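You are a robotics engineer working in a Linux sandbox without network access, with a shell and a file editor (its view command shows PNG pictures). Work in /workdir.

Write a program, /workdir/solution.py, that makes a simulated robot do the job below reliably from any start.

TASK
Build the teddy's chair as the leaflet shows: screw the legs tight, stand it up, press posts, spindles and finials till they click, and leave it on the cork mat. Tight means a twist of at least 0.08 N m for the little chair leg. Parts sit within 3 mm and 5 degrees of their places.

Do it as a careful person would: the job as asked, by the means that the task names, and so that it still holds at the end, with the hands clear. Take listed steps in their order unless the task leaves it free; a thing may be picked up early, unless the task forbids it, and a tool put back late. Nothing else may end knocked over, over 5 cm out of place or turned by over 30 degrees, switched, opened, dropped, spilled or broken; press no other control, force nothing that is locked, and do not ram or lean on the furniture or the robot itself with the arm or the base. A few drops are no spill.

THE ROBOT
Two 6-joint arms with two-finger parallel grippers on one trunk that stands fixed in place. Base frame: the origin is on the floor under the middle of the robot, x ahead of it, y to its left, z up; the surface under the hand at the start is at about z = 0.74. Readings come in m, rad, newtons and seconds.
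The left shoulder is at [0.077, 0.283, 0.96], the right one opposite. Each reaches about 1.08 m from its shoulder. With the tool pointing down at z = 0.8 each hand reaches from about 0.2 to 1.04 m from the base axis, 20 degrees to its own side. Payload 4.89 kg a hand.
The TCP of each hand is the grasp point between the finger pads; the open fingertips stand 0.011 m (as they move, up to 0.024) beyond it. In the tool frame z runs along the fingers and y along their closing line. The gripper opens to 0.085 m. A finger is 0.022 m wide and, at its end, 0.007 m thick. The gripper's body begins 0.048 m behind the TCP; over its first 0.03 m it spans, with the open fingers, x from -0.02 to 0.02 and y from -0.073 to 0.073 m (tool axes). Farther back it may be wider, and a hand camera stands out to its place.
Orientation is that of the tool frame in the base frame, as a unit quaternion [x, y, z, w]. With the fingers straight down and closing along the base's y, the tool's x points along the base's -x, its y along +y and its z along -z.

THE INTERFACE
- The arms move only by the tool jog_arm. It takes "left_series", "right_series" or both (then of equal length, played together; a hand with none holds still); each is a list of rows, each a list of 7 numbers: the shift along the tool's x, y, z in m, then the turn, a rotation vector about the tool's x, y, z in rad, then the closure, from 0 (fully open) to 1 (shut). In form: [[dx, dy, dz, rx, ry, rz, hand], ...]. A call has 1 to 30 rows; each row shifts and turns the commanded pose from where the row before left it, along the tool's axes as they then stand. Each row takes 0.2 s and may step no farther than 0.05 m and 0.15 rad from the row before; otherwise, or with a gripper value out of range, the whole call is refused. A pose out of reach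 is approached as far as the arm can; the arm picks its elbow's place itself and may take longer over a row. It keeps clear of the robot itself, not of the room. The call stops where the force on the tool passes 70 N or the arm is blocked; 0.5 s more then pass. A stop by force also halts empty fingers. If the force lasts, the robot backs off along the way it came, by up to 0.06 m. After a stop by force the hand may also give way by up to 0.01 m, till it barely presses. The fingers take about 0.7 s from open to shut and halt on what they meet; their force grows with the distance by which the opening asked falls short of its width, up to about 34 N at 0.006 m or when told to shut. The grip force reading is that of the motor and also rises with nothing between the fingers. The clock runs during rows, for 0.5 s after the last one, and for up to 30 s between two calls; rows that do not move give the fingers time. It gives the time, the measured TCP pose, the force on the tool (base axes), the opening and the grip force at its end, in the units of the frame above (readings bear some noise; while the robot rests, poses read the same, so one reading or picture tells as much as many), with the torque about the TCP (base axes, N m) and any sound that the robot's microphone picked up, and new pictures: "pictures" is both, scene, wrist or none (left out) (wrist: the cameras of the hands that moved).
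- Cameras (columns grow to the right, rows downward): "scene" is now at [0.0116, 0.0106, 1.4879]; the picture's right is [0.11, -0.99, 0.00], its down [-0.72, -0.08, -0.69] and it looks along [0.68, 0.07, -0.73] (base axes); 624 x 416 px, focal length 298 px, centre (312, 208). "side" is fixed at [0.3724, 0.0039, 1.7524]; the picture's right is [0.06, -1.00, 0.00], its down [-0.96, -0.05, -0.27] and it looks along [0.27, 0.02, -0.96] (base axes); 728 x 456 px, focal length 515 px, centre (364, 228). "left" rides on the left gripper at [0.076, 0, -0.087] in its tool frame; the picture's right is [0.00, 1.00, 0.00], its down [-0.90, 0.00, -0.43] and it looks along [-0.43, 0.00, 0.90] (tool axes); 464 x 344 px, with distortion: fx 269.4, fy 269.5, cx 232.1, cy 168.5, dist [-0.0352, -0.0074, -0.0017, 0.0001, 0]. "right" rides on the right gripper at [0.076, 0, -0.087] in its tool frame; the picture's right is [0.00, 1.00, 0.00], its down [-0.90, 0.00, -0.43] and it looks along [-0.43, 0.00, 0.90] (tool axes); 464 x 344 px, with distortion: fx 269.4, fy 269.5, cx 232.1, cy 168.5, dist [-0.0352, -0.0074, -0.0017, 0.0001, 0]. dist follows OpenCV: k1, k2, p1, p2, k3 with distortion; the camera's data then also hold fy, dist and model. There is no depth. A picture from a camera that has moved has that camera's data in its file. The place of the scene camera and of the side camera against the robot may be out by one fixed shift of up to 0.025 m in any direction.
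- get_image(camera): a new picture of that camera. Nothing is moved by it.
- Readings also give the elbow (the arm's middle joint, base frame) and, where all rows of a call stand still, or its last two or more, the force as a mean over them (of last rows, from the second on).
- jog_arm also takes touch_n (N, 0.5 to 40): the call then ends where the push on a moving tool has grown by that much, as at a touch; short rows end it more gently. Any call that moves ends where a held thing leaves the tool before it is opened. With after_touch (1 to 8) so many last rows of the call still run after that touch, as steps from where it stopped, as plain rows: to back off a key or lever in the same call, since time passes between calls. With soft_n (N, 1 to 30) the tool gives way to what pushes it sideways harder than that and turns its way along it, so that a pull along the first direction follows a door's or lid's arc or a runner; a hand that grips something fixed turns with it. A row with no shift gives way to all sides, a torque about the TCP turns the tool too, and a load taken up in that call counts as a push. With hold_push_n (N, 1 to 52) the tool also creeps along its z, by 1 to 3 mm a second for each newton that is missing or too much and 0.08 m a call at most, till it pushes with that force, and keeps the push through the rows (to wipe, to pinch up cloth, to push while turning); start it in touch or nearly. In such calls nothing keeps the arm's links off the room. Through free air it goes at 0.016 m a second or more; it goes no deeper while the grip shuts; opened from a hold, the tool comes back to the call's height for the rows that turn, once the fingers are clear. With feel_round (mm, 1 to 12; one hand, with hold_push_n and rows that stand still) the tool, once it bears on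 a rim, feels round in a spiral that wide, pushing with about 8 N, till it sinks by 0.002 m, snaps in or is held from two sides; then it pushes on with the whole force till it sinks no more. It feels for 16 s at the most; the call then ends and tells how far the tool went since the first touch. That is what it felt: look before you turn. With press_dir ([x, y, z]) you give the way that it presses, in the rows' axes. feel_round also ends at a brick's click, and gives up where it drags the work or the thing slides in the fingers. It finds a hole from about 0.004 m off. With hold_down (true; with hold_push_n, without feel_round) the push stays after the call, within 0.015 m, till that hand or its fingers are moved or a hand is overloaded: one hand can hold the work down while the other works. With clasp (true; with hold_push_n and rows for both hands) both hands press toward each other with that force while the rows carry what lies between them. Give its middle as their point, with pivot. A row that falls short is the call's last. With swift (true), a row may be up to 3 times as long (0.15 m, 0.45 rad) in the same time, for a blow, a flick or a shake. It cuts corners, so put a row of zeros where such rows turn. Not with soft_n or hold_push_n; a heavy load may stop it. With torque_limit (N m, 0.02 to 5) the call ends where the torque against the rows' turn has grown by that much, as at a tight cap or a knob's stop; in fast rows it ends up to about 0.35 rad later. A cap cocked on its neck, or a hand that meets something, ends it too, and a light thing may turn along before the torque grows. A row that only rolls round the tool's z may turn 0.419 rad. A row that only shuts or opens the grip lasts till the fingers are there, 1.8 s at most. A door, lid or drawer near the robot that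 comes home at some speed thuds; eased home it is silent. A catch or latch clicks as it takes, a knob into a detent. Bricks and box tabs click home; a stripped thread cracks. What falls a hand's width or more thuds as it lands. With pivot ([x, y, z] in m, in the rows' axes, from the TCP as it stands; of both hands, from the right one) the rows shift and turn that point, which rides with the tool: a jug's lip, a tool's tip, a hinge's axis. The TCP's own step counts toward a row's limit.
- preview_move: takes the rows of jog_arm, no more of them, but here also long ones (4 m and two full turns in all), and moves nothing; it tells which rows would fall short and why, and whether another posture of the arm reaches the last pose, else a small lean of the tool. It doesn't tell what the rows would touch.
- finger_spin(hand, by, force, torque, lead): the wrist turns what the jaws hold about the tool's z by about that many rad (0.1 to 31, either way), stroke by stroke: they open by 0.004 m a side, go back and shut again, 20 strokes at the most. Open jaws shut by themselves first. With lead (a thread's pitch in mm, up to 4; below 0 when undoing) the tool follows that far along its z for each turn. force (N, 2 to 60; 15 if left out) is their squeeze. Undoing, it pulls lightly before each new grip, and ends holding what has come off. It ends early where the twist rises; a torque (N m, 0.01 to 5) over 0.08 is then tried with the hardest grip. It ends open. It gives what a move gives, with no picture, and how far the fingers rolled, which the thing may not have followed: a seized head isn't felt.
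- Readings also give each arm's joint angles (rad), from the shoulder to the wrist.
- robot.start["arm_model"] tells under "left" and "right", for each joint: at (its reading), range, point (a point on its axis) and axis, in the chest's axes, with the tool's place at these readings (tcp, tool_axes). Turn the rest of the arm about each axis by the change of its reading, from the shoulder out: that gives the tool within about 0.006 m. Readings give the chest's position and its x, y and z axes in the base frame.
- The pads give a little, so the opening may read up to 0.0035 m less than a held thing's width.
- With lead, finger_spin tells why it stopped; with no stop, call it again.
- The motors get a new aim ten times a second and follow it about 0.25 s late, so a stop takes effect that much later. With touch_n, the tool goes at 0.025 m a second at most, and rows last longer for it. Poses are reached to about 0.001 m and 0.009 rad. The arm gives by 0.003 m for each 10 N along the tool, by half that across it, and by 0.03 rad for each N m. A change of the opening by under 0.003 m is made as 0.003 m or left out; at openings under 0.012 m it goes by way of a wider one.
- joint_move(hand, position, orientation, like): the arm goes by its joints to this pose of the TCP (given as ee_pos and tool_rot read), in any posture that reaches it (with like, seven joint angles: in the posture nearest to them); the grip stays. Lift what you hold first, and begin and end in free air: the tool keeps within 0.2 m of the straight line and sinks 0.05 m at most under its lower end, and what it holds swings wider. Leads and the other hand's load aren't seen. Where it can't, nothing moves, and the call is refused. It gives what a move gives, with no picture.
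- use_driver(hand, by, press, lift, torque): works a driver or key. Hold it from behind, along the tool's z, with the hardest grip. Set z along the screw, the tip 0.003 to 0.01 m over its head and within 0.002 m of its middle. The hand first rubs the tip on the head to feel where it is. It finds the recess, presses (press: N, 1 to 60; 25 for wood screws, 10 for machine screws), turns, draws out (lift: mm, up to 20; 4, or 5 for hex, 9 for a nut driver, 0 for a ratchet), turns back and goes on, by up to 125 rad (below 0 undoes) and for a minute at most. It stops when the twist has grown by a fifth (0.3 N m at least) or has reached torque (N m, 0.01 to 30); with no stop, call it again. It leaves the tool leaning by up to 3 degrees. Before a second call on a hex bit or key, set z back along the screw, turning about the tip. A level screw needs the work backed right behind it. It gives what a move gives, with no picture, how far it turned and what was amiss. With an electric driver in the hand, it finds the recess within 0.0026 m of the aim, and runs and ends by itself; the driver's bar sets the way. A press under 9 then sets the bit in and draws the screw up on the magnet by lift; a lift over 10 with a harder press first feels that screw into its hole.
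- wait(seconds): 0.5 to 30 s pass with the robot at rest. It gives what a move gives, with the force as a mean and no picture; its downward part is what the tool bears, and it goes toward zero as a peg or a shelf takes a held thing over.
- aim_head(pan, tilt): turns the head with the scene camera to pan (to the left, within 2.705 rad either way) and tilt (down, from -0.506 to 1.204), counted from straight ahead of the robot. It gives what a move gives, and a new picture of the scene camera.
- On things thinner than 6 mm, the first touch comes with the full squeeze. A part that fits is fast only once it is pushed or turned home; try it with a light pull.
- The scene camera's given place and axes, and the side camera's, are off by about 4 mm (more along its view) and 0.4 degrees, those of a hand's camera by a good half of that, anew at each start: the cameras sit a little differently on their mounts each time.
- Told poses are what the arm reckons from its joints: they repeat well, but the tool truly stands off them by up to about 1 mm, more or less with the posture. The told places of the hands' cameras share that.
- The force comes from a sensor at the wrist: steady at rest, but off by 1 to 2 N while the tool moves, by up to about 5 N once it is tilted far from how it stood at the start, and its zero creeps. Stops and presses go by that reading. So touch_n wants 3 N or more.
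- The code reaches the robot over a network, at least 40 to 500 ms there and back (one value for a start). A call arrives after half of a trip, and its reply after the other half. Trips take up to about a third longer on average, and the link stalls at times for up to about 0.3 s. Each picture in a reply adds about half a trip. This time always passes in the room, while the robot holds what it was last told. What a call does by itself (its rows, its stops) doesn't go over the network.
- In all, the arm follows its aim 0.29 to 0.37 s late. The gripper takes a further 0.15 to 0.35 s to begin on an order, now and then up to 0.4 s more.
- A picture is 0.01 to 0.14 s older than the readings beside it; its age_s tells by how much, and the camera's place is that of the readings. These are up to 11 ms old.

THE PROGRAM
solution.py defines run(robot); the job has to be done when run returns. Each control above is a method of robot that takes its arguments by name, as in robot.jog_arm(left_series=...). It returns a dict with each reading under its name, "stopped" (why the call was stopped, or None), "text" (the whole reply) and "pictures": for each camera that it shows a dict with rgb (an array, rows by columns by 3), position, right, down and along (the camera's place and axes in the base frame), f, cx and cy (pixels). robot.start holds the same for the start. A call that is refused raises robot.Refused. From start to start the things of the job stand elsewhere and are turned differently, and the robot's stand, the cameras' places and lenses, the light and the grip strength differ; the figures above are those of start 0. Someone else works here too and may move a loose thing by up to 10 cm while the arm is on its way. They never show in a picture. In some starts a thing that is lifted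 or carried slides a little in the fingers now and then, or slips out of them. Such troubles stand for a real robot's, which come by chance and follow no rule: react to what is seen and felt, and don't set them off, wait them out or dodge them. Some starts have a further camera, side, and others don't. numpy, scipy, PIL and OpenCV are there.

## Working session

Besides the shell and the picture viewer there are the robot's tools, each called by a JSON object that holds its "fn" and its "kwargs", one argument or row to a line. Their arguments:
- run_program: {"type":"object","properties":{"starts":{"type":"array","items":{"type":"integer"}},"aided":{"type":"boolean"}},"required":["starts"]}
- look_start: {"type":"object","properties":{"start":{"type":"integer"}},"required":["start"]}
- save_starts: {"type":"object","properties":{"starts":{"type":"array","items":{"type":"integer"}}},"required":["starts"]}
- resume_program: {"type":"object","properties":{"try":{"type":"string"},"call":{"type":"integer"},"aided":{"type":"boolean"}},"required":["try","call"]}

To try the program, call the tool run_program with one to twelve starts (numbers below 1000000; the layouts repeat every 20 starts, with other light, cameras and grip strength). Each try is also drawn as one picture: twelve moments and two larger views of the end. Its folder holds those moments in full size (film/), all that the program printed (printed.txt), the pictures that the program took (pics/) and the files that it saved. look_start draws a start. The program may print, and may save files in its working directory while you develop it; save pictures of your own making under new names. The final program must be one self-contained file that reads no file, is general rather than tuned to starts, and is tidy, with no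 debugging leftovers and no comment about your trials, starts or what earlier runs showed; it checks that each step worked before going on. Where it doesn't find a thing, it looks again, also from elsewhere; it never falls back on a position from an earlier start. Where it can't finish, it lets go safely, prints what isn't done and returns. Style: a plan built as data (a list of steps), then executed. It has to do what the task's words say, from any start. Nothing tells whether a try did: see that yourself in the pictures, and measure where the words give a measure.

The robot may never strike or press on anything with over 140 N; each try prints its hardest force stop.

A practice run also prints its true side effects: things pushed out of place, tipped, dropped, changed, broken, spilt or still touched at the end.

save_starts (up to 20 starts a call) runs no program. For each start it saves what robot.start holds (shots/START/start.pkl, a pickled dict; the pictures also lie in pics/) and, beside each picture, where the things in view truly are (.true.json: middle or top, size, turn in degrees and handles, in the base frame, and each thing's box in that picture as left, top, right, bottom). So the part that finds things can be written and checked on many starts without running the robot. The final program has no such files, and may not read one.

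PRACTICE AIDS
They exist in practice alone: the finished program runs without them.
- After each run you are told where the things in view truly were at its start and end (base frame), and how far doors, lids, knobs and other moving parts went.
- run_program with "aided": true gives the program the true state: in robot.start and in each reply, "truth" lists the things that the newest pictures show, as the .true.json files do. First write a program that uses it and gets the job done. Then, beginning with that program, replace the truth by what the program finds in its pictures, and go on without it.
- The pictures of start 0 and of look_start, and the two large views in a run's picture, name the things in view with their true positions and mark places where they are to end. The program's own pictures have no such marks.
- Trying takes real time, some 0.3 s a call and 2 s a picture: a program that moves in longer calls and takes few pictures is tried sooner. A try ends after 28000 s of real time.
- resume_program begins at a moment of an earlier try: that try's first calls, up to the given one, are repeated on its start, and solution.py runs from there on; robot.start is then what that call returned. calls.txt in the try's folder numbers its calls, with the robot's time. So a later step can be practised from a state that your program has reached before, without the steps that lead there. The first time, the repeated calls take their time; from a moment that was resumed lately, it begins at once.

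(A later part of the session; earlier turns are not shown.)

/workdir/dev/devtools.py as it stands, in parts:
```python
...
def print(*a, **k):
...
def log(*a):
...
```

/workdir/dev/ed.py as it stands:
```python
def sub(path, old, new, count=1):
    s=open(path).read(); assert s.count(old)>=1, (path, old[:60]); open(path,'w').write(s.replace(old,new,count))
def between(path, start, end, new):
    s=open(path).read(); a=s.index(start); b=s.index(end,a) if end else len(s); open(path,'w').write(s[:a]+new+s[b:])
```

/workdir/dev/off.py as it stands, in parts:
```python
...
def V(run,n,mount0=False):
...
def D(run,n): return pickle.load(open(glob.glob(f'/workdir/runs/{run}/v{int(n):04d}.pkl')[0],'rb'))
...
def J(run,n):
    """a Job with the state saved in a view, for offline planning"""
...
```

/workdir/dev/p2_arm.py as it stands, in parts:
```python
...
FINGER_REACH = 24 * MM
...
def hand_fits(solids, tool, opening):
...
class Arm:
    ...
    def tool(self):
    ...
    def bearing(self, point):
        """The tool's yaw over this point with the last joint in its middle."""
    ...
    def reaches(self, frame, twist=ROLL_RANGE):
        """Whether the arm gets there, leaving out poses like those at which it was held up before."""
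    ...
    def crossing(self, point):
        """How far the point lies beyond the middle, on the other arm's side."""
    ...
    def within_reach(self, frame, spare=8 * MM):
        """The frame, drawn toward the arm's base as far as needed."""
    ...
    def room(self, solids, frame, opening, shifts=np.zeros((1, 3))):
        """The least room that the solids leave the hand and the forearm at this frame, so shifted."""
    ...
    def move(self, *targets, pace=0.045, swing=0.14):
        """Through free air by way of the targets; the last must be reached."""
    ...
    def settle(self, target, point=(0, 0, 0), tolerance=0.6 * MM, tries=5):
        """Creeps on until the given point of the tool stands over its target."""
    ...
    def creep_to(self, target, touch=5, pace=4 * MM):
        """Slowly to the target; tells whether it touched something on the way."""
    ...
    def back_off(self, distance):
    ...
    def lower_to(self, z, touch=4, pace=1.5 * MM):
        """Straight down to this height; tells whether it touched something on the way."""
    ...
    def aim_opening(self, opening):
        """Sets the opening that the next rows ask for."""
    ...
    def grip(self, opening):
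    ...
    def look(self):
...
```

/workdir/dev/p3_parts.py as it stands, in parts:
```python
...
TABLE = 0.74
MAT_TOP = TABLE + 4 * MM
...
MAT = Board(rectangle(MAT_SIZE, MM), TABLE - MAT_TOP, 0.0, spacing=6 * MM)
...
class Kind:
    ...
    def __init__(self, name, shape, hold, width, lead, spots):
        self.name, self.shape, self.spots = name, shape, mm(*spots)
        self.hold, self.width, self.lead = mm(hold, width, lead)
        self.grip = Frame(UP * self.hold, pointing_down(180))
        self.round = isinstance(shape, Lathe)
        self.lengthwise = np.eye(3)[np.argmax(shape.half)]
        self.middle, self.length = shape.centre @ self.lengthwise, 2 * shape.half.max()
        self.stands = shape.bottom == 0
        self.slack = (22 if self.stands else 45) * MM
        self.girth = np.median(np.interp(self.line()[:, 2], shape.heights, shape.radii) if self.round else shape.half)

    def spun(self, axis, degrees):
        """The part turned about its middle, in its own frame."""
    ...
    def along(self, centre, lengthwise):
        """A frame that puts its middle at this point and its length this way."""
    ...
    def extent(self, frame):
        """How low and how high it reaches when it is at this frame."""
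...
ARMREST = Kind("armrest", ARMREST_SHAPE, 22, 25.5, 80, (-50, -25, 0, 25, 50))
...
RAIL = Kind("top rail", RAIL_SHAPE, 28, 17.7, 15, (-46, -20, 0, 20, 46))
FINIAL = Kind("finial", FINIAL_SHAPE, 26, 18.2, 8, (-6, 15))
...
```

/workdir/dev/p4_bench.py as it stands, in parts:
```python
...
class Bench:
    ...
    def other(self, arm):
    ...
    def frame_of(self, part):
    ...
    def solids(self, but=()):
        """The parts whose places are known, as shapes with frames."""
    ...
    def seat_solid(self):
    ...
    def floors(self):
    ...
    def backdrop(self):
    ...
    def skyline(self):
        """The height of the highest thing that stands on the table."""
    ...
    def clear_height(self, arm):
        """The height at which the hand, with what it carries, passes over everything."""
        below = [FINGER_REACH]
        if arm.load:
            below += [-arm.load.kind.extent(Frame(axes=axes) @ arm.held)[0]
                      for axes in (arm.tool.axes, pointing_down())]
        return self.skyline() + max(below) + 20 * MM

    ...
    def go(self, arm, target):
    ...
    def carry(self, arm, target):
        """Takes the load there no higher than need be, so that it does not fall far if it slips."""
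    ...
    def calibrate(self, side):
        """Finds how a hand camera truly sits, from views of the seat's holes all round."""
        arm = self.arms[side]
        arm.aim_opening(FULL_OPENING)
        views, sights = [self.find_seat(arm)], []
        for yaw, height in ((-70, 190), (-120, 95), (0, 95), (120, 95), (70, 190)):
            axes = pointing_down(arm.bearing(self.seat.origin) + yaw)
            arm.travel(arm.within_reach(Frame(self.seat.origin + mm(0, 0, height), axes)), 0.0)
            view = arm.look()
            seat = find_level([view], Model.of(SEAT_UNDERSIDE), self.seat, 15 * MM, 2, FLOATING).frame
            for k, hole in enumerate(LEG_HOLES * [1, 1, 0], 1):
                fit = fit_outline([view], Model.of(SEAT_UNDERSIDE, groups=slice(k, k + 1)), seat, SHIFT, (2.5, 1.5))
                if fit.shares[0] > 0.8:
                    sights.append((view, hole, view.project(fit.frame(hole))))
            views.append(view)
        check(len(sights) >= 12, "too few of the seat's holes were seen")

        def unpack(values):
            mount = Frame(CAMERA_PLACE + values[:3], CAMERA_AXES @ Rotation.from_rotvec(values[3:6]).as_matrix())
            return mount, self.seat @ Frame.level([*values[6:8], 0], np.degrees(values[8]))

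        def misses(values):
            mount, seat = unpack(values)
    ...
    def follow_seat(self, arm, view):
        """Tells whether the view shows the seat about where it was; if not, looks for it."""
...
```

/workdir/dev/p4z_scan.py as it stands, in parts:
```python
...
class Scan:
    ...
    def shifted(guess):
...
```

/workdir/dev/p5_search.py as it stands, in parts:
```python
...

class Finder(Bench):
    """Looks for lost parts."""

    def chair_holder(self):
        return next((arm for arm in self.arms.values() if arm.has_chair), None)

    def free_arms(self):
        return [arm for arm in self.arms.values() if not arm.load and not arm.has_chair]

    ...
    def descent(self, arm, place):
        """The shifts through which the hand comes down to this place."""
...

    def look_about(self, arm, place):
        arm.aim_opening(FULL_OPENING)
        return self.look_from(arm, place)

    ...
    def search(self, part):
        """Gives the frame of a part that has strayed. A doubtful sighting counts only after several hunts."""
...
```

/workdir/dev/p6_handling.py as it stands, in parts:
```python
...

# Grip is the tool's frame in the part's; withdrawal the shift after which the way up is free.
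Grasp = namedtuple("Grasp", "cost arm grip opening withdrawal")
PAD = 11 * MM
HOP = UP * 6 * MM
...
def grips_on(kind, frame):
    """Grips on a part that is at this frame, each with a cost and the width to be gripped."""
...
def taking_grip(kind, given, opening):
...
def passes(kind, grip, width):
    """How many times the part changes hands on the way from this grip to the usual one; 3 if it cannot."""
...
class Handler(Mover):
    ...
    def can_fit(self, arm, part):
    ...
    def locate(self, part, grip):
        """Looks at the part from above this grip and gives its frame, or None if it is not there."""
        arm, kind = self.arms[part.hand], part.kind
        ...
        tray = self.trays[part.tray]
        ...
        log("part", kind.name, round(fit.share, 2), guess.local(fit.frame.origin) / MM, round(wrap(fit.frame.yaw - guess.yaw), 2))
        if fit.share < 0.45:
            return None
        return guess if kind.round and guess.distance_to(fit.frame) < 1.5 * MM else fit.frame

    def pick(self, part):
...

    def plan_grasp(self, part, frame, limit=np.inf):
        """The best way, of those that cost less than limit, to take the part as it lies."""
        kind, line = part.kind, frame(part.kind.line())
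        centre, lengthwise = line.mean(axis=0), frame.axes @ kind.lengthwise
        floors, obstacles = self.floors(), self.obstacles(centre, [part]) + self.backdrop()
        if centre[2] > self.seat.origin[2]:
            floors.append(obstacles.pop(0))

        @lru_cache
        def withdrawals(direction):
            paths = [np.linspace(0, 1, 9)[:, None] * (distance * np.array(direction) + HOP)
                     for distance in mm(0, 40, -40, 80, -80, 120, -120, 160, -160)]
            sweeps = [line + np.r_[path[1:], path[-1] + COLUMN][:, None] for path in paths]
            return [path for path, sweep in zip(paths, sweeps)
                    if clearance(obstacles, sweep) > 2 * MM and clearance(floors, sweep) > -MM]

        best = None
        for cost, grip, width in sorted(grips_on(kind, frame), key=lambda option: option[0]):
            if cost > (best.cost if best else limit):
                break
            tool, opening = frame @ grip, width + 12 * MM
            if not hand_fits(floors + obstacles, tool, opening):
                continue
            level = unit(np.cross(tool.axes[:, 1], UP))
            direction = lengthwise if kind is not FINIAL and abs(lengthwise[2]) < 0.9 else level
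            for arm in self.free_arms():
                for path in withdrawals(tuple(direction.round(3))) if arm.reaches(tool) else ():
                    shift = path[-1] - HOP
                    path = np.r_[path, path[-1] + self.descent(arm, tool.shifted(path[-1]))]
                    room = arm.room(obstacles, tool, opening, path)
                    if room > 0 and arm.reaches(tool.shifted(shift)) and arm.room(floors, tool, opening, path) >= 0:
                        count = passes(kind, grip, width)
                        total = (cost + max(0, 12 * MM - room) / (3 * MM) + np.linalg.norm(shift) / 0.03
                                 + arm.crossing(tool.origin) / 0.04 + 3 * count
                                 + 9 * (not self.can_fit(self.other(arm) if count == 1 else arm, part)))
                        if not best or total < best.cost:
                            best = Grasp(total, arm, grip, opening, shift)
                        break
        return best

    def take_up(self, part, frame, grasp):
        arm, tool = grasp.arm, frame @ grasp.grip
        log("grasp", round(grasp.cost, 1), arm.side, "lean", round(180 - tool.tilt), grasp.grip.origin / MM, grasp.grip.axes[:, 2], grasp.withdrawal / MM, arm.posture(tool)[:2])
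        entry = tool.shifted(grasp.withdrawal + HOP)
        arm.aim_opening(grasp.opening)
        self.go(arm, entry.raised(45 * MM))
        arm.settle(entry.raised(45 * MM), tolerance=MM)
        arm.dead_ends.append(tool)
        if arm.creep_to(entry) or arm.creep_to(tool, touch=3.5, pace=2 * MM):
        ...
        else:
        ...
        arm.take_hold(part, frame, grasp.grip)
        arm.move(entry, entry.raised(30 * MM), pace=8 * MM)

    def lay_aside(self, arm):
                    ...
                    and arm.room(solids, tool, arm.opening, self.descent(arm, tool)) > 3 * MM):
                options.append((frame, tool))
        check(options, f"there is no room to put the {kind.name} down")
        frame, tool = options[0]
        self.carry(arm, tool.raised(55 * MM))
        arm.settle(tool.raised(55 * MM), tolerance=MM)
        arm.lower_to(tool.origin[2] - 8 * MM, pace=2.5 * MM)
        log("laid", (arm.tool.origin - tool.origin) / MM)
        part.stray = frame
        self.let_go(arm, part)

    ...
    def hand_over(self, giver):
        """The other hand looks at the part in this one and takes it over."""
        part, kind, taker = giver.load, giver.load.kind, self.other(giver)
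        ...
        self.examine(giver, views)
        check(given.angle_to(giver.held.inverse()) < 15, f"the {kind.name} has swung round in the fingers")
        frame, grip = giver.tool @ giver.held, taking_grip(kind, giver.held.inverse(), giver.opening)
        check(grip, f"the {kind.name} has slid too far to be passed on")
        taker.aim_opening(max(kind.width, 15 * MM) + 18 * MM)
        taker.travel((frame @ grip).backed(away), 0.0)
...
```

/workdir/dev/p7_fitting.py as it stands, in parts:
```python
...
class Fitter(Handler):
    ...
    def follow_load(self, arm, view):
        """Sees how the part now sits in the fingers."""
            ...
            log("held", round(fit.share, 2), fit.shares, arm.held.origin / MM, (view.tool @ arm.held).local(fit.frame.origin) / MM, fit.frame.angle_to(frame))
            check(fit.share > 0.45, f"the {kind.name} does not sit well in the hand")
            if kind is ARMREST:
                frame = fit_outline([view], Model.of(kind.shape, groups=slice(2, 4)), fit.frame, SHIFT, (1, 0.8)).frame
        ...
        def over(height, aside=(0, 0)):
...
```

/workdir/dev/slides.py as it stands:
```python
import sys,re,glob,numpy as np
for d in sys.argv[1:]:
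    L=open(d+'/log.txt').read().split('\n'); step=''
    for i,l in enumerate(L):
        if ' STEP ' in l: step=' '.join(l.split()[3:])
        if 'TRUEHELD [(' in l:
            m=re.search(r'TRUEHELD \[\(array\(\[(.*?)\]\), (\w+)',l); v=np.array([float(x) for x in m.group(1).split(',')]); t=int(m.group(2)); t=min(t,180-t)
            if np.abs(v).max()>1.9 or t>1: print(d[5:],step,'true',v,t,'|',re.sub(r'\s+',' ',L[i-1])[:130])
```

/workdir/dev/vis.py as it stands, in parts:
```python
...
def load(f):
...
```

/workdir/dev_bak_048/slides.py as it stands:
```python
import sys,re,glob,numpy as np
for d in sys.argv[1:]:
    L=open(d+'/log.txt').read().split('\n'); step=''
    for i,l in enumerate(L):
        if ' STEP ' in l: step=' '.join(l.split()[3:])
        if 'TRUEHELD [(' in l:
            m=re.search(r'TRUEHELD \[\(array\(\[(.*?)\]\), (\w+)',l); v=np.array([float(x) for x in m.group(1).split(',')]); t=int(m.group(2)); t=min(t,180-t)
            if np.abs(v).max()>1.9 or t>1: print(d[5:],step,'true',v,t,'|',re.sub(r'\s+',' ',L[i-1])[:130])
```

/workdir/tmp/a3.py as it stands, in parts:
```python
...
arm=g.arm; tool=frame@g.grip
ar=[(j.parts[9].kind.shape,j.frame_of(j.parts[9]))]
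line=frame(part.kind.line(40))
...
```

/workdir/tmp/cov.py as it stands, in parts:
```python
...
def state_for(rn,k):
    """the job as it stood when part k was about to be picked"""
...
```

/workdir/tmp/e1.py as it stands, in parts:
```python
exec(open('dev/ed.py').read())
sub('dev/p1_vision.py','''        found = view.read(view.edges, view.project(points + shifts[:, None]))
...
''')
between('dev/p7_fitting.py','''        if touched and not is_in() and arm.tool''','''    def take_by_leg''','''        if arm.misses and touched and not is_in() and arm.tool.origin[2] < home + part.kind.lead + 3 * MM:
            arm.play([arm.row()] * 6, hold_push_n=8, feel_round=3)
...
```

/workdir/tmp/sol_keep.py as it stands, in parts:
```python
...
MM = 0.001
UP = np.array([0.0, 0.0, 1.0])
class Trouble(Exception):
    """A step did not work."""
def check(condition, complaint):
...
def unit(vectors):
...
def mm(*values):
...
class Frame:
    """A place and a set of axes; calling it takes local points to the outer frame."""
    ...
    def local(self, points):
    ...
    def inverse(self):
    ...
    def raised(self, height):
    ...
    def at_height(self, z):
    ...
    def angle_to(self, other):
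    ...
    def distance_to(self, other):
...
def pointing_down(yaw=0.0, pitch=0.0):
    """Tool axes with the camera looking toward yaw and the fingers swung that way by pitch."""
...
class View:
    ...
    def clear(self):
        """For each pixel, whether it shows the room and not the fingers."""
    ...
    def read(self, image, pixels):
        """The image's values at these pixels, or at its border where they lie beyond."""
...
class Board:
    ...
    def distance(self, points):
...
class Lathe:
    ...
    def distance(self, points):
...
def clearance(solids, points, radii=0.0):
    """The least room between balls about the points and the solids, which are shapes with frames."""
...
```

View /workdir/tmp/b.png

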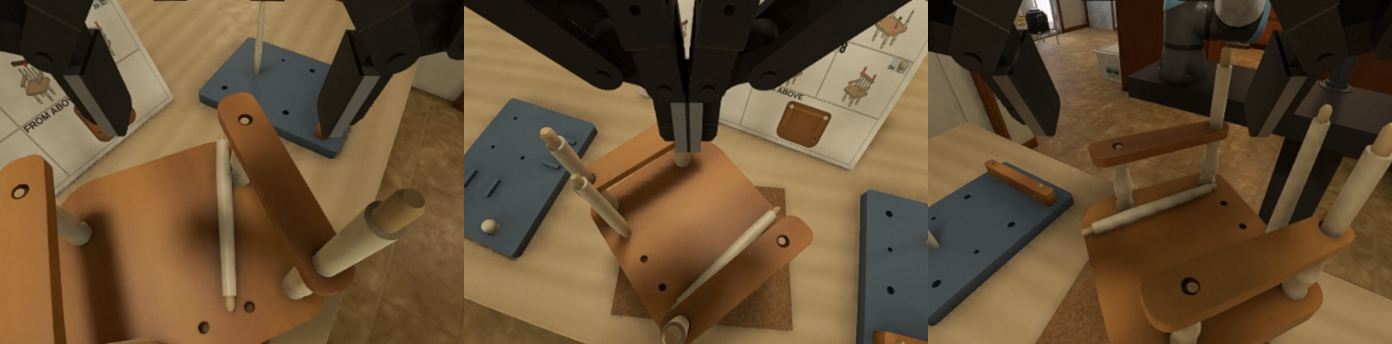

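```bash
cd /workdir; sed -i 's/j.parts\[9\]/j.parts[8]/g' tmp/a3.py; python3 tmp/a3.py; cat > tmp/a4.py <<'E'
exec(open('/workdir/dev/off.py').read())
R_='048_start38'
ims=[]
for n in [308,320,331,333]:
    v=V(R_,n); ims.append(np.ascontiguousarray(np.clip(v.rgb[::-1,::-1,::-1],0,255).astype(np.uint8)))
    print(n,[(t['name'],t.get('centre'),t.get('yaw'),t.get('tilt')) for t in D(R_,n)['truth'] if 'seat' in t['name']], v.tool)
cv2.imwrite('/workdir/tmp/b.png',np.hstack(ims))
E
python3 tmp/a4.py; sed -n '318,332p' runs/048_start38/calls.txt; sed -n '108,126p' runs/048_start38/log.txt | cut -c1-220
```

```text
15.001337051617385 right [ 33.64 -21.64   0.8 ]
0 48.0 39.4 39.6
10 38.1 38.9 38.6
20 28.4 34.4 33.9
30 18.6 30.8 30.1
40 8.9 28.9 28.1
50 2.1 28.8 28.1
60 2.5 30.2 29.5
70 11.6 34.4 33.8
80 21.5 40.6 40.1
90 31.5 48.1 47.7
100 41.4 56.4 56.0
110 51.4 65.2 64.8
no 788
308 [('little chair seat', [0.74, 0.005, 0.824], 41.0, 76)] [ 686.9  228.3 1046.7] mm, yaw -27.17, tilt 135.28
320 [('little chair seat', [0.74, 0.005, 0.824], 41.0, 76)] [ 743.4  414.8 1118.7] mm, yaw -116.37, tilt 134.87
331 [('little chair seat', [0.74, 0.005, 0.824], 41.0, 76)] [ 743.5   56.6 1041.6] mm, yaw -31.36, tilt 179.89
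333 [('little chair seat', [0.74, 0.005, 0.824], 41.0, 76)] [ 759.8  -30.2 1059.9] mm, yaw -24.22, tilt 179.94
318 732.2 s jog_arm
319 734.8 s jog_arm
320 735.7 s jog_arm
321 737.8 s jog_arm
322 738.9 s jog_arm
323 739.8 s jog_arm
324 744.9 s jog_arm
325 745.9 s jog_arm
326 747.2 s jog_arm
327 748.5 s jog_arm
328 750.0 s jog_arm
329 754.5 s jog_arm
330 759.4 s jog_arm
331 760.3 s jog_arm
332 761.8 s jog_arm
#291 t=637.9 lead 1.59 [874.51  -4.68 754.04] [0.32 0.95 0.02] 5 0.93
#291 t=637.9 freely [(1.44, 0.82), (1.03, 0.56)]
#291 t=637.9 lead 0.88 [862.99   9.47 785.97] [ 0.52  0.64 -0.56] 3 0.82
#291 t=637.9 freely [(1.07, 0.58), (0.96, 0.5)]
#291 t=637.9 lead 0.06 [ 972.45 -227.03  789.68] [ 0.65 -0.5  -0.57] 1 0.58
#291 t=637.9 suspects [(0.93, array([874.,  -7., 754.])), (0.82, array([871.,   0., 764.])), (0.58, array([ 967., -212.,  788.])), (0.21, array([ 807., -343.,  821.])), (0.37, array([745.,  57., 959.])), (0.31, array([67
    TRUELOST 4 {'name': 'back post', 'centre': [0.875, -0.007, 0.753], 'size': [0.016, 0.016, 0.151], 'yaw': 160.0, 'tilt': 90, 'foot_top_z': [0.744, 0.761]}
#297 t=677.0 freely [(1.64, 0.88), (1.01, 0.46)]
#297 t=677.0 closely left Fit(frame=[853.3 -67.8 752.4] mm, yaw 70.44, tilt 90.40, share=0.8839285714285714, shares=array([0.88]))
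    TRUEPART [(array([0.24, 0.52, 1.04]), 160.0, 90)] mine [874.76  -7.52 751.96] [ 0.33  0.94 -0.01] 90
#297 t=677.0 grasp 8.7 left lean 15 [ -5.37 -15.1  122.3 ] [ 0.32  0.91 -0.26] [0. 0. 0.] (-97.8261694529393, 0.013695244923735639)
#301 t=688.5 grip 0.0116 [-0.22  0.38 -0.38]
#308 t=710.3 examined [0.82] [ 1.91 -0.14  0.37] 0.9969099979289777
    TRUEPART [(array([ 0.15,  0.35, -0.11]), 112.0, 79)] mine [ 747.85  296.65 1001.11] [0.96 0.19 0.2 ] 79
#312 t=718.0 taken 0.0164 [-3.2  1.8  2.4] [ 3.9  0.4 -0.5]
#320 t=735.7 examined [0.77] [-0.22 -0.15  0.43] 0.7072389840278506
    TRUEPART [(array([ 0.09, -0.17, -0.47]), 180.0, 45)] mine [ 743.91  313.17 1015.47] [0.01 0.71 0.7 ] 45
#326 t=747.2 taken 0.0116 [ 2.7  0.1 -0.4] [-2.9  2.5  2.7]
#329 t=754.5 carry 16 [1038, 1000, 962, 924, 924, 927, 930, 931, 931, 913, 926, 964, 1002, 1040, 1040, 1040] 0
```

View /workdir/tmp/b.png

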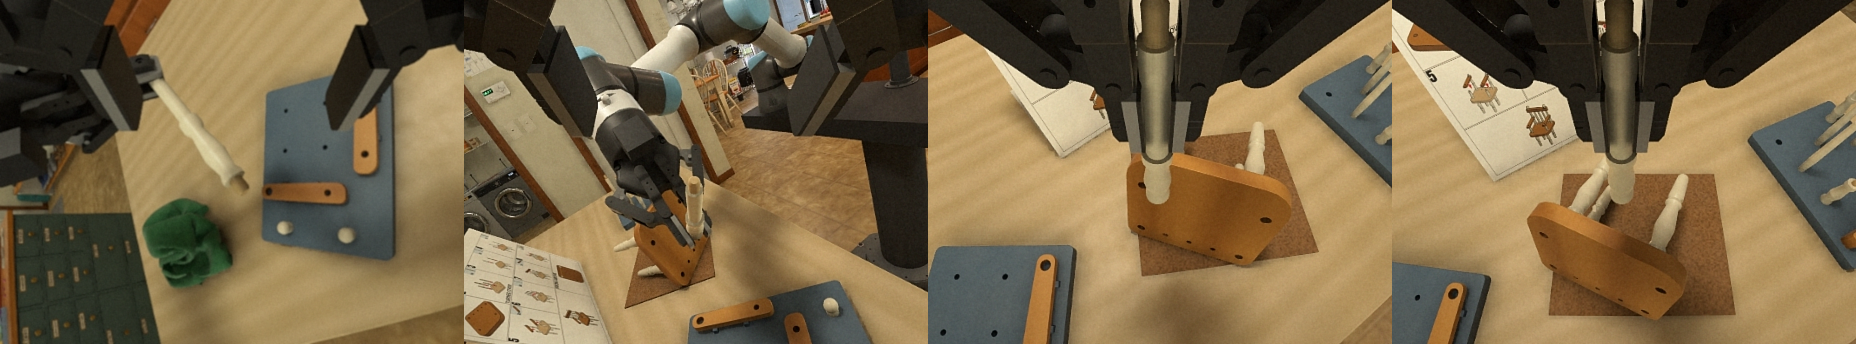

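```bash
cd /workdir; cat > tmp/a5.py <<'E'
exec(open('/workdir/dev/off.py').read())
R_='048_start38'
j=J(R_,297); part=j.parts[4]
frame=part.kind.along(mm(874.76,-7.52,751.96),unit(np.array([0.33,0.94,-0.01])))
g=j.plan_grasp(part,frame); print(g.cost,g.arm.side,g.withdrawal/MM)
arm=g.arm; tool=frame@g.grip
ar=[j.seat_solid()]
line=frame(part.kind.line(40))
print('planned top',j.descent(arm,tool)[-1]/MM)
arm.load=part; arm.held=g.grip.inverse()
j.body.readings[arm.side+'_ee_pos']=tool.raised(0.036).origin; j.body.readings[arm.side+'_tool_rot']=Rotation.from_matrix(tool.axes).as_quat()
top=j.descent(arm,tool.raised(0.036))
print('real top',top[-1]/MM)
for s in np.linspace(0,1,14)[:,None]*top[-1]+UP*0.036:
    print((s/MM).round(), round(clearance(ar,line+s)/MM,1), round(clearance(ar,line+s*UP)/MM,1), round(arm.room(ar,tool.shifted(s),0.0116)/MM,1))
E
python3 tmp/a5.py; python3 dev/slides.py runs/048_start* runs/02[5-9]_start* 2>/dev/null | cut -c1-120 | head -40
```

```text
8.696337302709725 left [0. 0. 0.]
planned top [-21.92   9.78 176.6 ]
real top [-31.05  13.86 175.34]
[ 0.  0. 36.] 81.6 81.6 26.5
[-2.  1. 49.] 67.9 68.3 32.7
[-5.  2. 63.] 54.2 55.1 32.0
[-7.  3. 76.] 40.5 42.0 30.3
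[-10.   4.  90.] 26.9 29.2 30.0
[-12.   5. 103.] 13.3 17.6 30.5
[-14.   6. 117.] -0.3 11.5 29.8
[-17.   7. 130.] -4.5 11.5 28.9
[-19.   9. 144.] 8.8 14.6 28.8
[-21.  10. 157.] 22.3 25.3 33.1
[-24.  11. 171.] 35.8 37.8 41.4
[-26.  12. 184.] 49.3 50.8 51.9
[-29.  13. 198.] 62.7 64.0 63.5
[-31.  14. 211.] 76.2 77.3 75.8
048_start33 19 press in part 13 (spindle) true [-0.34 -0.08 -3.89] 1 | #645 t=1533.8 seat 0.74 0.87 [743.2 17.8 887. ] m
048_start45 5 screw in part 1 (leg) true [-3.15  0.01  8.6 ] 0 | #42 t=107.1 collar 0.5280898876404494 [-2.41 0.91 0.01]
048_start52 11 press in part 5 (back post) true [2.01 0.01 0.7 ] 0 | #257 t=606.6 seat 0.97 0.9 [649.5 29.5 887. ] mm, y
048_start52 14 press in part 8 (short post) true [-0.54  1.1   3.  ] 1 | #311 t=728.1 seat 0.9 0.82 [650.8 30. 887. ] mm
048_start52 15 put on part 9 (armrest) true [-0.83  1.    5.43] 9 | #681 t=1765.8 held 0.55 [0.77 0.3 0.5 0.31] [24.71 0
048_start52 15 put on part 9 (armrest) true [-0.24  0.18  5.5 ] 4 | #685 t=1771.6 held 0.59 [0.65 0.22 0.5 0.79] [24.92 
048_start52 15 put on part 9 (armrest) true [ 0.09 -0.38  0.85] 2 | #734 t=1891.3 held 0.81 [0.77 1. 0.53 0.88] [ 0.85 -
048_start52 17 press in part 11 (spindle) true [-0.14 -0.41 -2.01] 0 | #967 t=2449.1 seat 0.81 0.85 [650.8 29.8 887. ] m
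048_start54 11 press in part 5 (back post) true [ 0.22 -0.46  2.6 ] 0 | #346 t=880.2 seat 0.97 0.89 [641.1 -18. 887. ] m
048_start56 9 screw in part 4 (leg) true [-0.01  1.22  0.3 ] 2 | #171 t=376.2 collar 0.6483516483516484 [ 0.38 -1.27 0.0
```

```bash
cd /workdir; ls tmp/cov*.py; cat tmp/cov3.py 2>/dev/null | head -50; grep -n "COLUMN\|descent(" dev/p*.py | cut -c1-170; grep -n "def find_level" -A22 dev/p1_vision.py; grep -n "def clearance" -A12 dev/p1_vision.py; grep -n "def search_outline" -A14 dev/p1_vision.py
```

```text
tmp/cov.py
tmp/cov2.py
tmp/cov3.py
exec(open('/workdir/tmp/cov.py').read().split("if __name__")[0])
n,seed=int(sys.argv[1]),int(sys.argv[2]); ks=eval(sys.argv[3]); rng=np.random.default_rng(seed)
runs=['023_start%d'%s for s in (21,23,25,27,28,32)]; T=[]
while n:
    rn=rng.choice(runs); k=int(rng.choice(ks)); j=state_for(rn,k)
    if j is None: continue
    def trace(*a): T.append(a)
    part=j.parts[k]; kind=part.kind
    a=rng.uniform(0,2*np.pi); d=np.array([np.cos(a),np.sin(a),0]); c=j.seat(mm(rng.uniform(-90,90),rng.uniform(-95,95),0))
    c[2]=MAT_TOP if MAT.distance(j.mat.local([c[0],c[1],MAT_TOP-MM]))<0 else TABLE
    f=Frame(c) if kind is FINIAL and rng.random()<0.5 else kind.along(c+UP*9.3*MM,d)
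    if kind is RAIL: f=f@kind.spun('x',90)
    if clearance(j.solids([part]),f(kind.line()))<8*MM: continue
    n-=1; t0=time.time(); part.stray=f; T.clear()
    g=j.plan_grasp(part,f)
    cc=j.seat.local(f(kind.shape.centre))/MM
    msg=f'OK cost {g.cost:.1f} lean {180-(f@g.grip).tilt:.0f} wd {np.linalg.norm(g.withdrawal)/MM:.0f}' if g else 'NONE'
    t1=time.time()
    if not g:
        try:
            o=j.plan_nudge(part,f); b=min(T,key=lambda t:t[-1]); msg+=f' nudge of {len(T)} lean {180-o[1].tilt:.0f} way {b[2].round(1)} {b[3]} grasp {b[4]} jams {b[5]} falls {b[6]}'
        except Trouble: msg+=' NO NUDGE'
    print(rn[-2:],k,kind.name,cc.round(),round(f.tilt),f'{t1-t0:.0f}+{time.time()-t1:.0f}s',msg,flush=True)
dev/p5_search.py:5:COLUMN = UP * np.arange(0, 0.3, 0.025)[:, None]
dev/p5_search.py:76:                if arm.reaches(place) and arm.room(solids, place, FULL_OPENING, self.descent(arm, place)) > 15 * MM:
dev/p5_search.py:86:    def descent(self, arm, place):
dev/p6_handling.py:224:                            and arm.room(solids, tool, 0.0, np.r_[[push], self.descent(arm, tool)]) >= 0):
dev/p6_handling.py:275:            sweeps = [line + np.r_[path[1:], path[-1] + COLUMN][:, None] for path in paths]
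dev/p6_handling.py:291:                    path = np.r_[path, path[-1] + self.descent(arm, tool.shifted(path[-1]))]
dev/p6_handling.py:339:                    and arm.room(solids, tool, arm.opening, self.descent(arm, tool)) > 3 * MM):
452:def find_level(views, model, guess, span, turning, free=LEVEL):
453-    """Fits a thing that stands level within span and turning (degrees) of the guess."""
454-    frames = [guess @ Frame.level((0, 0, 0), yaw) for yaw in np.arange(-(turning // 2), turning // 2 + 1) * 2]
455-    frame, _ = search_outline(views, model, frames, grid(span, span, 0, step=max(1.5 * MM, span / 40)))
456-    return fit_outline(views, model, frame, free if turning else SHIFT, reaches=(3, 2, 1.2))
457-
458-
459-def measure_edges(view, frame, edges, reach):
460-    """For each edge point: its place, the way across it, and the offset and strength found."""
461-    points = frame(edges.points)
462-    across = unit(np.cross(points - view.camera.origin, edges.tangents @ frame.axes.T))
463-    across *= np.sign(np.sum(across * (edges.outward @ frame.axes.T), axis=1))[:, None]
464-    pixel = view.pixel_size(points)
465-    count = int(np.ceil(3 * reach / view.pixel_size(frame.origin))) + 2
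466-    step = (reach / (count - 2))
467-    line = points[:, None] + np.arange(-count - 4, count + 5)[:, None] * step * across[:, None]
468-    slope = -gaussian_filter1d(view.colours(line), 1.5, axis=1, order=1)[:, 4:-4]
469-    slope = np.linalg.norm(slope, axis=-1) if edges.key is None else slope @ edges.key
470-    peak = 1 + np.argmax(slope[:, 1:-1], axis=1)
471-    low, mid, high = (slope[np.arange(len(peak)), peak + k] for k in (-1, 0, 1))
472-    bend = np.minimum(low - 2 * mid + high, -1e-6)
473-    offset = (peak - count + np.clip((low - high) / (2 * bend), -1, 1)) * step
474-    strength = np.where((mid >= low) & (mid >= high), mid * pixel / step, 0)
401:def clearance(solids, points, radii=0.0):
402-    """The least room between balls about the points and the solids, which are shapes with frames."""
403-    return min((np.min(shape.distance(frame.local(points)) - radii) for shape, frame in solids), default=1.0)
404-
405-
406-def lift_needed(solids, points, radii):
407-    """For each row of points, how far balls about them must rise to pass over the solids."""
408-    lifts = []
409-    for shape, frame in solids:
410-        heights = box_corners(shape, frame)[:, 2]
411-        levels = [heights.mean()] if frame.tilt < 5 else np.linspace(heights.min(), heights.max(), 5)
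412-        beside = np.min([shape.distance(frame.local(points * [1, 1, 0] + UP * level)) for level in levels], axis=0)
413-        lifts.append(np.where(beside < radii, heights.max() + radii - points[..., 2], -np.inf))
445:def search_outline(views, model, frames, shifts):
446-    """The best of the frames with the best of the shifts, and its rating."""
447-    ratings = np.array([rate_outline(views, model, frame, shifts) for frame in frames])
448-    k, n = np.unravel_index(np.argmax(ratings), ratings.shape)
449-    return frames[k].shifted(shifts[n]), ratings[k, n]
450-
451-
452-def find_level(views, model, guess, span, turning, free=LEVEL):
453-    """Fits a thing that stands level within span and turning (degrees) of the guess."""
454-    frames = [guess @ Frame.level((0, 0, 0), yaw) for yaw in np.arange(-(turning // 2), turning // 2 + 1) * 2]
455-    frame, _ = search_outline(views, model, frames, grid(span, span, 0, step=max(1.5 * MM, span / 40)))
456-    return fit_outline(views, model, frame, free if turning else SHIFT, reaches=(3, 2, 1.2))
457-
458-
459-def measure_edges(view, frame, edges, reach):
```

```bash
cd /workdir; cat tmp/cov.py | head -40; cat > tmp/cov4.py <<'E'
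exec(open('/workdir/tmp/cov.py').read().split("if __name__")[0])
n,seed=int(sys.argv[1]),int(sys.argv[2]); rng=np.random.default_rng(seed)
runs=['023_start%d'%s for s in (21,23,25,27,28,32)]
while n:
    rn=rng.choice(runs); k=int(rng.integers(4,16)); j=state_for(rn,k)
    if j is None: continue
    part=j.parts[k]; kind=part.kind
    onseat=rng.random()<0.5
    a=rng.uniform(0,2*np.pi); d=np.array([np.cos(a),np.sin(a),0])
    if onseat: c=j.seat(mm(rng.uniform(-65,45),rng.uniform(-70,70),0))
    else:
        c=j.seat(mm(rng.uniform(-150,150),rng.uniform(-150,150),0))
        c[2]=MAT_TOP if MAT.distance(j.mat.local([c[0],c[1],MAT_TOP-MM]))<0 else TABLE
    f=kind.along(c+UP*(5*MM if kind is ARMREST else 9.2*MM if kind in (RAIL,FINIAL) else kind.shape.radii.max()),d)
    if kind is RAIL: f=f@kind.spun('x',90)
    if clearance(j.solids([part])+j.floors()[2:]+j.backdrop(),f(kind.line(30)))<kind.girth: continue
    n-=1; t0=time.time(); part.stray=f
    g=j.plan_grasp(part,f)
    cc=j.seat.local(f(kind.shape.centre))/MM
    msg=f'OK cost {g.cost:.1f} lean {180-(f@g.grip).tilt:.0f} wd {np.linalg.norm(g.withdrawal)/MM:.0f}' if g else 'NONE'
    print(rn[-2:],k,kind.name,cc.round(),f'{time.time()-t0:.0f}s',msg,flush=True)
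E
(timeout 550 python3 tmp/cov4.py 40 1 > tmp/cov4_a1.txt &  timeout 550 python3 tmp/cov4.py 40 2 > tmp/cov4_a2.txt; wait); cat tmp/cov4_a[12].txt | grep -c OK; cat tmp/cov4_a[12].txt | grep NONE
```

```text
exec(open('/workdir/dev/off.py').read())
def log(*a): L.append(a)
L=[]
_idx={}
def state_for(rn,k):
    """the job as it stood when part k was about to be picked"""
    if rn not in _idx:
        _idx[rn]={}
        for f in sorted(glob.glob(f'/workdir/runs/{rn}/v*.pkl')):
            d=pickle.load(open(f,'rb')); st=d['state']
            nf=sum(p['fitted'] for p in st['parts'])
            if st['job']['standing']==(nf>=4) and st['job']['seat'] and not st['left']['has_chair'] and not st['right']['has_chair']: _idx[rn][nf]=int(f[-8:-4])
    if k not in _idx[rn]: return None
    j=J(rn,_idx[rn][k])
    for a in j.arms.values(): a.load=None; a.dead_ends=[]
    for p in j.parts: p.stray=None; p.lost=False
    return j
def rest_pose(j,k,rng,where):
    part=j.parts[k]; kind=part.kind
    solids=[j.seat_solid(),*j.solids([part]),*j.floors(),*j.backdrop()]
    r=kind.shape.half[0] if kind.round else kind.shape.half[2] if kind is ARMREST else 9*MM
    if kind.round: r=(r+kind.girth)/2
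    for _ in range(500):
        a=rng.uniform(0,2*np.pi); d=np.array([np.cos(a),np.sin(a),0])
        if where=='seat': c=j.seat(mm(rng.uniform(-65,65),rng.uniform(-70,70),0))
        else:
            s=rng.uniform(0,1.1); c=(1-s)*j.frame_of(part).origin+s*j.seat(part.home.origin)+rng.normal(0,0.07,3)
            c[2]=TABLE
            for sh,f in j.floors()[1:]:
                if sh.distance(f.local([c[0],c[1],f.origin[2]-MM]))<0: c[2]=f.origin[2]
        c=c+UP*(r+0.3*MM)
        up=kind is FINIAL and rng.random()<0.5
        def frame(c):
            if up: return Frame(c-UP*r)
            f=kind.along(c,d)
            return f@kind.spun('x',90) if kind is RAIL else f
        def ok(c):
            line=c+np.outer(np.linspace(-1,1,25)*(kind.length/2-r),UP if up else d)+(UP*(kind.length/2-r) if up else 0)
            return clearance(solids,line)>=r and c[0]>0.5
        if not ok(c): continue
68
21 15 finial [ 28. -53.   9.] 1s NONE
32 11 spindle [ 9. 10.  6.] 2s NONE
21 11 spindle [ 10. -48.   6.] 2s NONE
28 12 spindle [-35.  22.   6.] 2s NONE
23 10 spindle [  9. -11.   6.] 2s NONE
23 11 spindle [ -33.  -94. -137.] 1s NONE
32 15 finial [-53. -55.   9.] 1s NONE
25 14 finial [  -1.   58. -134.] 0s NONE
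25 15 finial [-3. 38.  9.] 1s NONE
23 14 finial [-26. -43.   9.] 0s NONE
23 15 finial [ 16. -33.   9.] 1s NONE
32 11 spindle [ -7. -11.   6.] 2s NONE
```

```bash
cd /workdir; cat > tmp/e49.py <<'E'
exec(open('dev/ed.py').read())
H='dev/p6_handling.py'; S='dev/p5_search.py'; B='dev/p4_bench.py'; P='dev/p3_parts.py'; Fi='dev/p7_fitting.py'
sub(S,'''COLUMN = UP * np.arange(0, 0.3, 0.025)[:, None]


class Finder''','''class Finder''')
between(S,'    def descent(self, arm, place):','    def look_about(','''    def descent(self, arm, place, height=0.0, step=25 * MM):
        """The shifts through which the hand comes down to this place, from this height at least."""
        top = arm.within_reach(place.at_height(max(place.origin[2], self.clear_height(arm), height)))
        return np.linspace(0, 1, 2 + int(top.distance_to(place) / step))[:, None] * (top.origin - place.origin)

''')
sub(H,'''# Grip is the tool's frame in the part's; withdrawal the shift after which the way up is free.
Grasp = namedtuple("Grasp", "cost arm grip opening withdrawal")''','''# Grip is the tool's frame in the part's; withdrawal the shift after which the rise over everything is free.
Grasp = namedtuple("Grasp", "cost arm grip opening withdrawal rise")''')
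between(H,'    def plan_grasp(self','    def take_up(','''    def plan_grasp(self, part, frame, limit=np.inf):
        """The best way, of those that cost less than limit, to take the part as it lies."""
        kind, line = part.kind, frame(part.kind.line(24))
        centre, lengthwise = line.mean(axis=0), frame.axes @ kind.lengthwise
        floors, obstacles = self.floors(), self.obstacles(centre, [part]) + self.backdrop()
        if centre[2] > self.seat.origin[2]:
            floors.append(obstacles.pop(0))
        snug = min(clearance(obstacles, line), kind.girth) - 2.5 * MM
        free_lift = self.skyline() + 20 * MM - kind.extent(frame)[0]

        @lru_cache
        def withdrawals(direction):
            paths = [np.linspace(0, 1, 9)[:, None] * (distance * np.array(direction) + HOP)
                     for distance in mm(0, 40, -40, 80, -80, 120, -120, 160, -160)]
            return [path for path in paths if clearance(obstacles, line + path[1:, None]) > snug
                    and clearance(floors, line + path[1:, None]) > -MM]

        def ways_out(arm, tool, opening):
            """Costs, withdrawals and rises on which both the hand and the part come clear."""
            level = unit(np.cross(tool.axes[:, 1], UP))
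            direction = lengthwise if kind is not FINIAL and abs(lengthwise[2]) < 0.9 else level
            for path in withdrawals(tuple(direction.round(3))):
                entry = tool.shifted(path[-1])
                rise = self.descent(arm, entry, tool.origin[2] + free_lift, 7 * MM)
                leeway = clearance(obstacles, line + (path[-1] + rise[min(3, len(rise) - 1):])[:, None], kind.girth)
                if leeway > -MM and arm.reaches(entry):
                    shifts = np.r_[path, path[-1] + rise[::3]]
                    room = arm.room(obstacles, tool, opening, shifts)
                    if room > 0 and arm.room(floors, tool, opening, shifts) >= 0:
                        yield (max(0, 12 * MM - room) / (3 * MM) + max(0, 9 * MM - leeway) / MM
                               + np.linalg.norm(path[-1] - HOP) / 0.03, path[-1], rise[-1])
                        if leeway > 9 * MM:
                            return

        best = None
        for cost, grip, width in sorted(grips_on(kind, frame), key=lambda option: option[0]):
            if cost > (best.cost if best else limit):
                break
            tool, opening = frame @ grip, width + 12 * MM
            if not hand_fits(floors + obstacles, tool, opening):
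                continue
            for arm in self.free_arms():
                for toll, withdrawal, rise in ways_out(arm, tool, opening) if arm.reaches(tool) else ():
                    count = passes(kind, grip, width)
                    total = (cost + toll + arm.crossing(tool.origin) / 0.04 + 3 * count
                             + 9 * (not self.can_fit(self.other(arm) if count == 1 else arm, part)))
                    if not best or total < best.cost:
                        best = Grasp(total, arm, grip, opening, withdrawal, rise)
        return best

''')
sub(H,'''        entry = tool.shifted(grasp.withdrawal + HOP)
        arm.aim_opening(grasp.opening)
        self.go(arm, entry.raised(45 * MM))
        arm.settle(entry.raised(45 * MM), tolerance=MM)
''','''        entry = tool.shifted(grasp.withdrawal)
        above = entry.shifted(unit(grasp.rise) * min(45 * MM, np.linalg.norm(grasp.rise)))
        arm.aim_opening(grasp.opening)
        self.go(arm, entry.shifted(grasp.rise))
        arm.move(above)
        arm.settle(above, tolerance=MM)
''')
sub(H,'''        arm.move(entry, entry.raised(30 * MM), pace=8 * MM)
''','''        arm.move(entry, pace=8 * MM)
        arm.move(entry.shifted(grasp.rise), pace=12 * MM)
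''')
sub(H,'''        check(options, f"there is no room to put the {kind.name} down")
        frame, tool = options[0]
        self.carry(arm, tool.raised(55 * MM))
        arm.settle(tool.raised(55 * MM), tolerance=MM)
        arm.lower_to(tool.origin[2] - 8 * MM, pace=2.5 * MM)
        log("laid", (arm.tool.origin - tool.origin) / MM)
        part.stray = frame
''','''        upright = Frame(spot.origin + UP * (FINGER_REACH + 10 * MM), pointing_down(arm.bearing(spot.origin)))
        tool = options[0] if options else arm.within_reach(upright, 60 * MM)
        above = arm.within_reach(tool.raised(kind.length if arm.misses else 55 * MM))
        self.go(arm, above)
        if not arm.creep_to(tool.raised(25 * MM), touch=4):
            arm.settle(tool.raised(25 * MM), tolerance=MM)
            arm.lower_to(tool.origin[2] - 8 * MM, pace=2.5 * MM)
        log("laid", (arm.tool.origin - tool.origin) / MM)
        part.stray = self.frame_of(part)
''')
sub(H,'''                options.append((frame, tool))
''','''                options.append(tool)
''')
sub(H,'''        check(given.angle_to(giver.held.inverse()) < 15, f"the {kind.name} has swung round in the fingers")
        frame, grip = giver.tool @ giver.held, taking_grip(kind, giver.held.inverse(), giver.opening)
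        check(grip, f"the {kind.name} has slid too far to be passed on")
''','''        planned, frame = frame @ grip, giver.tool @ giver.held
        grip = taking_grip(kind, giver.held.inverse(), giver.opening)
        if not grip or planned.angle_to(frame @ grip) > 15:
            return taker.back_off(70 * MM)
''')
sub(H,'''        """The other hand looks at the part in this one and takes it over."""''','''        """The other hand looks at the part in this one and takes it over, unless it sits quite otherwise."""''')
sub(B,'''        below = [FINGER_REACH]
        if arm.load:
''','''        below = [FINGER_REACH]
        if arm.load:
            below.append(arm.load.kind.length * bool(arm.misses))
''')
sub(B,'''        """The height at which the hand, with what it carries, passes over everything."""''','''        """The height at which the hand and its load pass over everything, even if trouble has swung the load."""''')
sub(P,'''        self.slack = (22 if self.stands else 45) * MM''','''        self.slack = 22 * MM if self.stands else shape.top - self.hold + 18 * MM''')
sub(Fi,'''            view = arm.look()
            if self.follow_seat(arm, view):
                break
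        else:
            raise Trouble("the seat is not seen well enough")
        self.follow_load(arm, view)
''','''            view = arm.look()
            self.follow_load(arm, view)
            if self.follow_seat(arm, view):
                break
        else:
            raise Trouble("the seat is not seen well enough")
''')
sub(Fi,'''            check(fit.share > 0.45, f"the {kind.name} does not sit well in the hand")
''','''            if fit.share < 0.45:
                arm.misses += 1
                raise Trouble(f"the {kind.name} does not sit well in the hand")
''')
E
python3 tmp/e49.py; sed -i 's/np.linalg.norm(g.withdrawal)/np.linalg.norm(g.withdrawal-HOP)/' tmp/cov4.py; (timeout 550 python3 tmp/cov4.py 40 1 > tmp/cov4_b1.txt &  timeout 550 python3 tmp/cov4.py 40 2 > tmp/cov4_b2.txt; wait); cat tmp/cov4_b[12].txt | grep -c OK; paste <(cat tmp/cov4_a[12].txt) <(cat tmp/cov4_b[12].txt | sed 's/.*\] //') | awk '{print}' | python3 -c "
import sys,re
for l in sys.stdin:
    a,b=l.strip().split('\t')
    ca=re.search(r'cost (\S+)',a); cb=re.search(r'cost (\S+)',b)
    if bool(ca)!=bool(cb) or ca and abs(float(ca[1])-float(cb[1]))>0.3: print(a,'|',b)
"
```

```text
67
32 13 top rail [  87.  -59. -134.] 1s OK cost 8.5 lean 15 wd 80 | 2s OK cost 9.9 lean 15 wd 120
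21 12 spindle [  91.  -93. -141.] 1s OK cost 9.7 lean 0 wd 0 | 1s OK cost 18.3 lean 0 wd 40
21 12 spindle [-64. -33.   6.] 5s OK cost 4.6 lean 0 wd 0 | 16s OK cost 5.5 lean 24 wd 0
27 9 armrest [-23.  32.   5.] 1s OK cost 22.4 lean 60 wd 120 | 1s OK cost 23.7 lean 60 wd 160
28 7 short post [  82.   87. -138.] 2s OK cost 7.2 lean 15 wd 40 | 5s OK cost 8.5 lean 15 wd 80
28 13 top rail [  57.    0. -134.] 1s OK cost 10.9 lean 30 wd 120 | 2s OK cost 12.3 lean 30 wd 160
23 13 top rail [ -7. -49.   9.] 1s OK cost 11.5 lean 30 wd 120 | 1s OK cost 12.9 lean 30 wd 160
28 10 spindle [ 42. -30.   6.] 4s OK cost 10.6 lean 19 wd 40 | 5s OK cost 11.9 lean 19 wd 80
21 9 armrest [-51. -39.   5.] 1s OK cost 7.5 lean 0 wd 0 | 2s OK cost 8.0 lean 0 wd 0
21 10 spindle [ 2. 51.  6.] 2s OK cost 24.5 lean 62 wd 120 | 3s OK cost 25.8 lean 62 wd 160
23 12 spindle [  85.  -75. -137.] 3s OK cost 11.7 lean 15 wd 80 | 6s OK cost 13.1 lean 15 wd 120
27 4 back post [  82.    9. -134.] 4s OK cost 11.3 lean 15 wd 80 | 9s OK cost 12.7 lean 15 wd 120
28 12 spindle [-60. -46.   6.] 5s OK cost 6.4 lean 0 wd 0 | 6s OK cost 13.2 lean 28 wd 120
23 13 top rail [ 132. -143. -138.] 4s OK cost 5.1 lean 0 wd 0 | 7s OK cost 6.4 lean 0 wd 40
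27 7 short post [17. 21.  9.] 2s OK cost 8.9 lean 0 wd 0 | 2s OK cost 12.4 lean 19 wd 40
32 6 short post [ 105.   43. -134.] 8s OK cost 11.8 lean 32 wd 0 | 10s OK cost 10.9 lean 19 wd 40
25 8 armrest [ 109.  -19. -142.] 0s OK cost 15.6 lean 0 wd 40 | 1s OK cost 17.0 lean 0 wd 80
27 8 armrest [-120. -138. -142.] 0s OK cost 4.2 lean 0 wd 0 | 0s OK cost 5.6 lean 0 wd 40
32 8 armrest [-106.  -87. -138.] 0s OK cost 9.2 lean 0 wd 40 | 0s OK cost 10.5 lean 0 wd 80
21 15 finial [-25.  28.   9.] 1s OK cost 5.7 lean 15 wd 0 | 3s OK cost 9.9 lean 15 wd 0
21 5 back post [  -2.  124. -134.] 7s OK cost 9.3 lean 0 wd 40 | 9s OK cost 10.6 lean 0 wd 80
23 12 spindle [ -91. -130. -141.] 1s OK cost 9.3 lean 0 wd 0 | 2s OK cost 10.7 lean 0 wd 40
23 9 armrest [  3. -30.   5.] 0s OK cost 4.2 lean 0 wd 0 | 1s OK cost 7.2 lean 0 wd 0
21 4 back post [ -99. -104. -138.] 1s OK cost 7.9 lean 0 wd 0 | 1s NONE
32 11 spindle [  44.  -84. -137.] 1s OK cost 12.3 lean 15 wd 80 | 2s OK cost 13.7 lean 15 wd 120
23 15 finial [ -73. -102. -134.] 1s OK cost 12.7 lean 30 wd 0 | 2s OK cost 13.8 lean 30 wd 40
23 7 short post [-45. -28.   9.] 5s OK cost 7.9 lean 0 wd 0 | 9s OK cost 9.2 lean 0 wd 40
```

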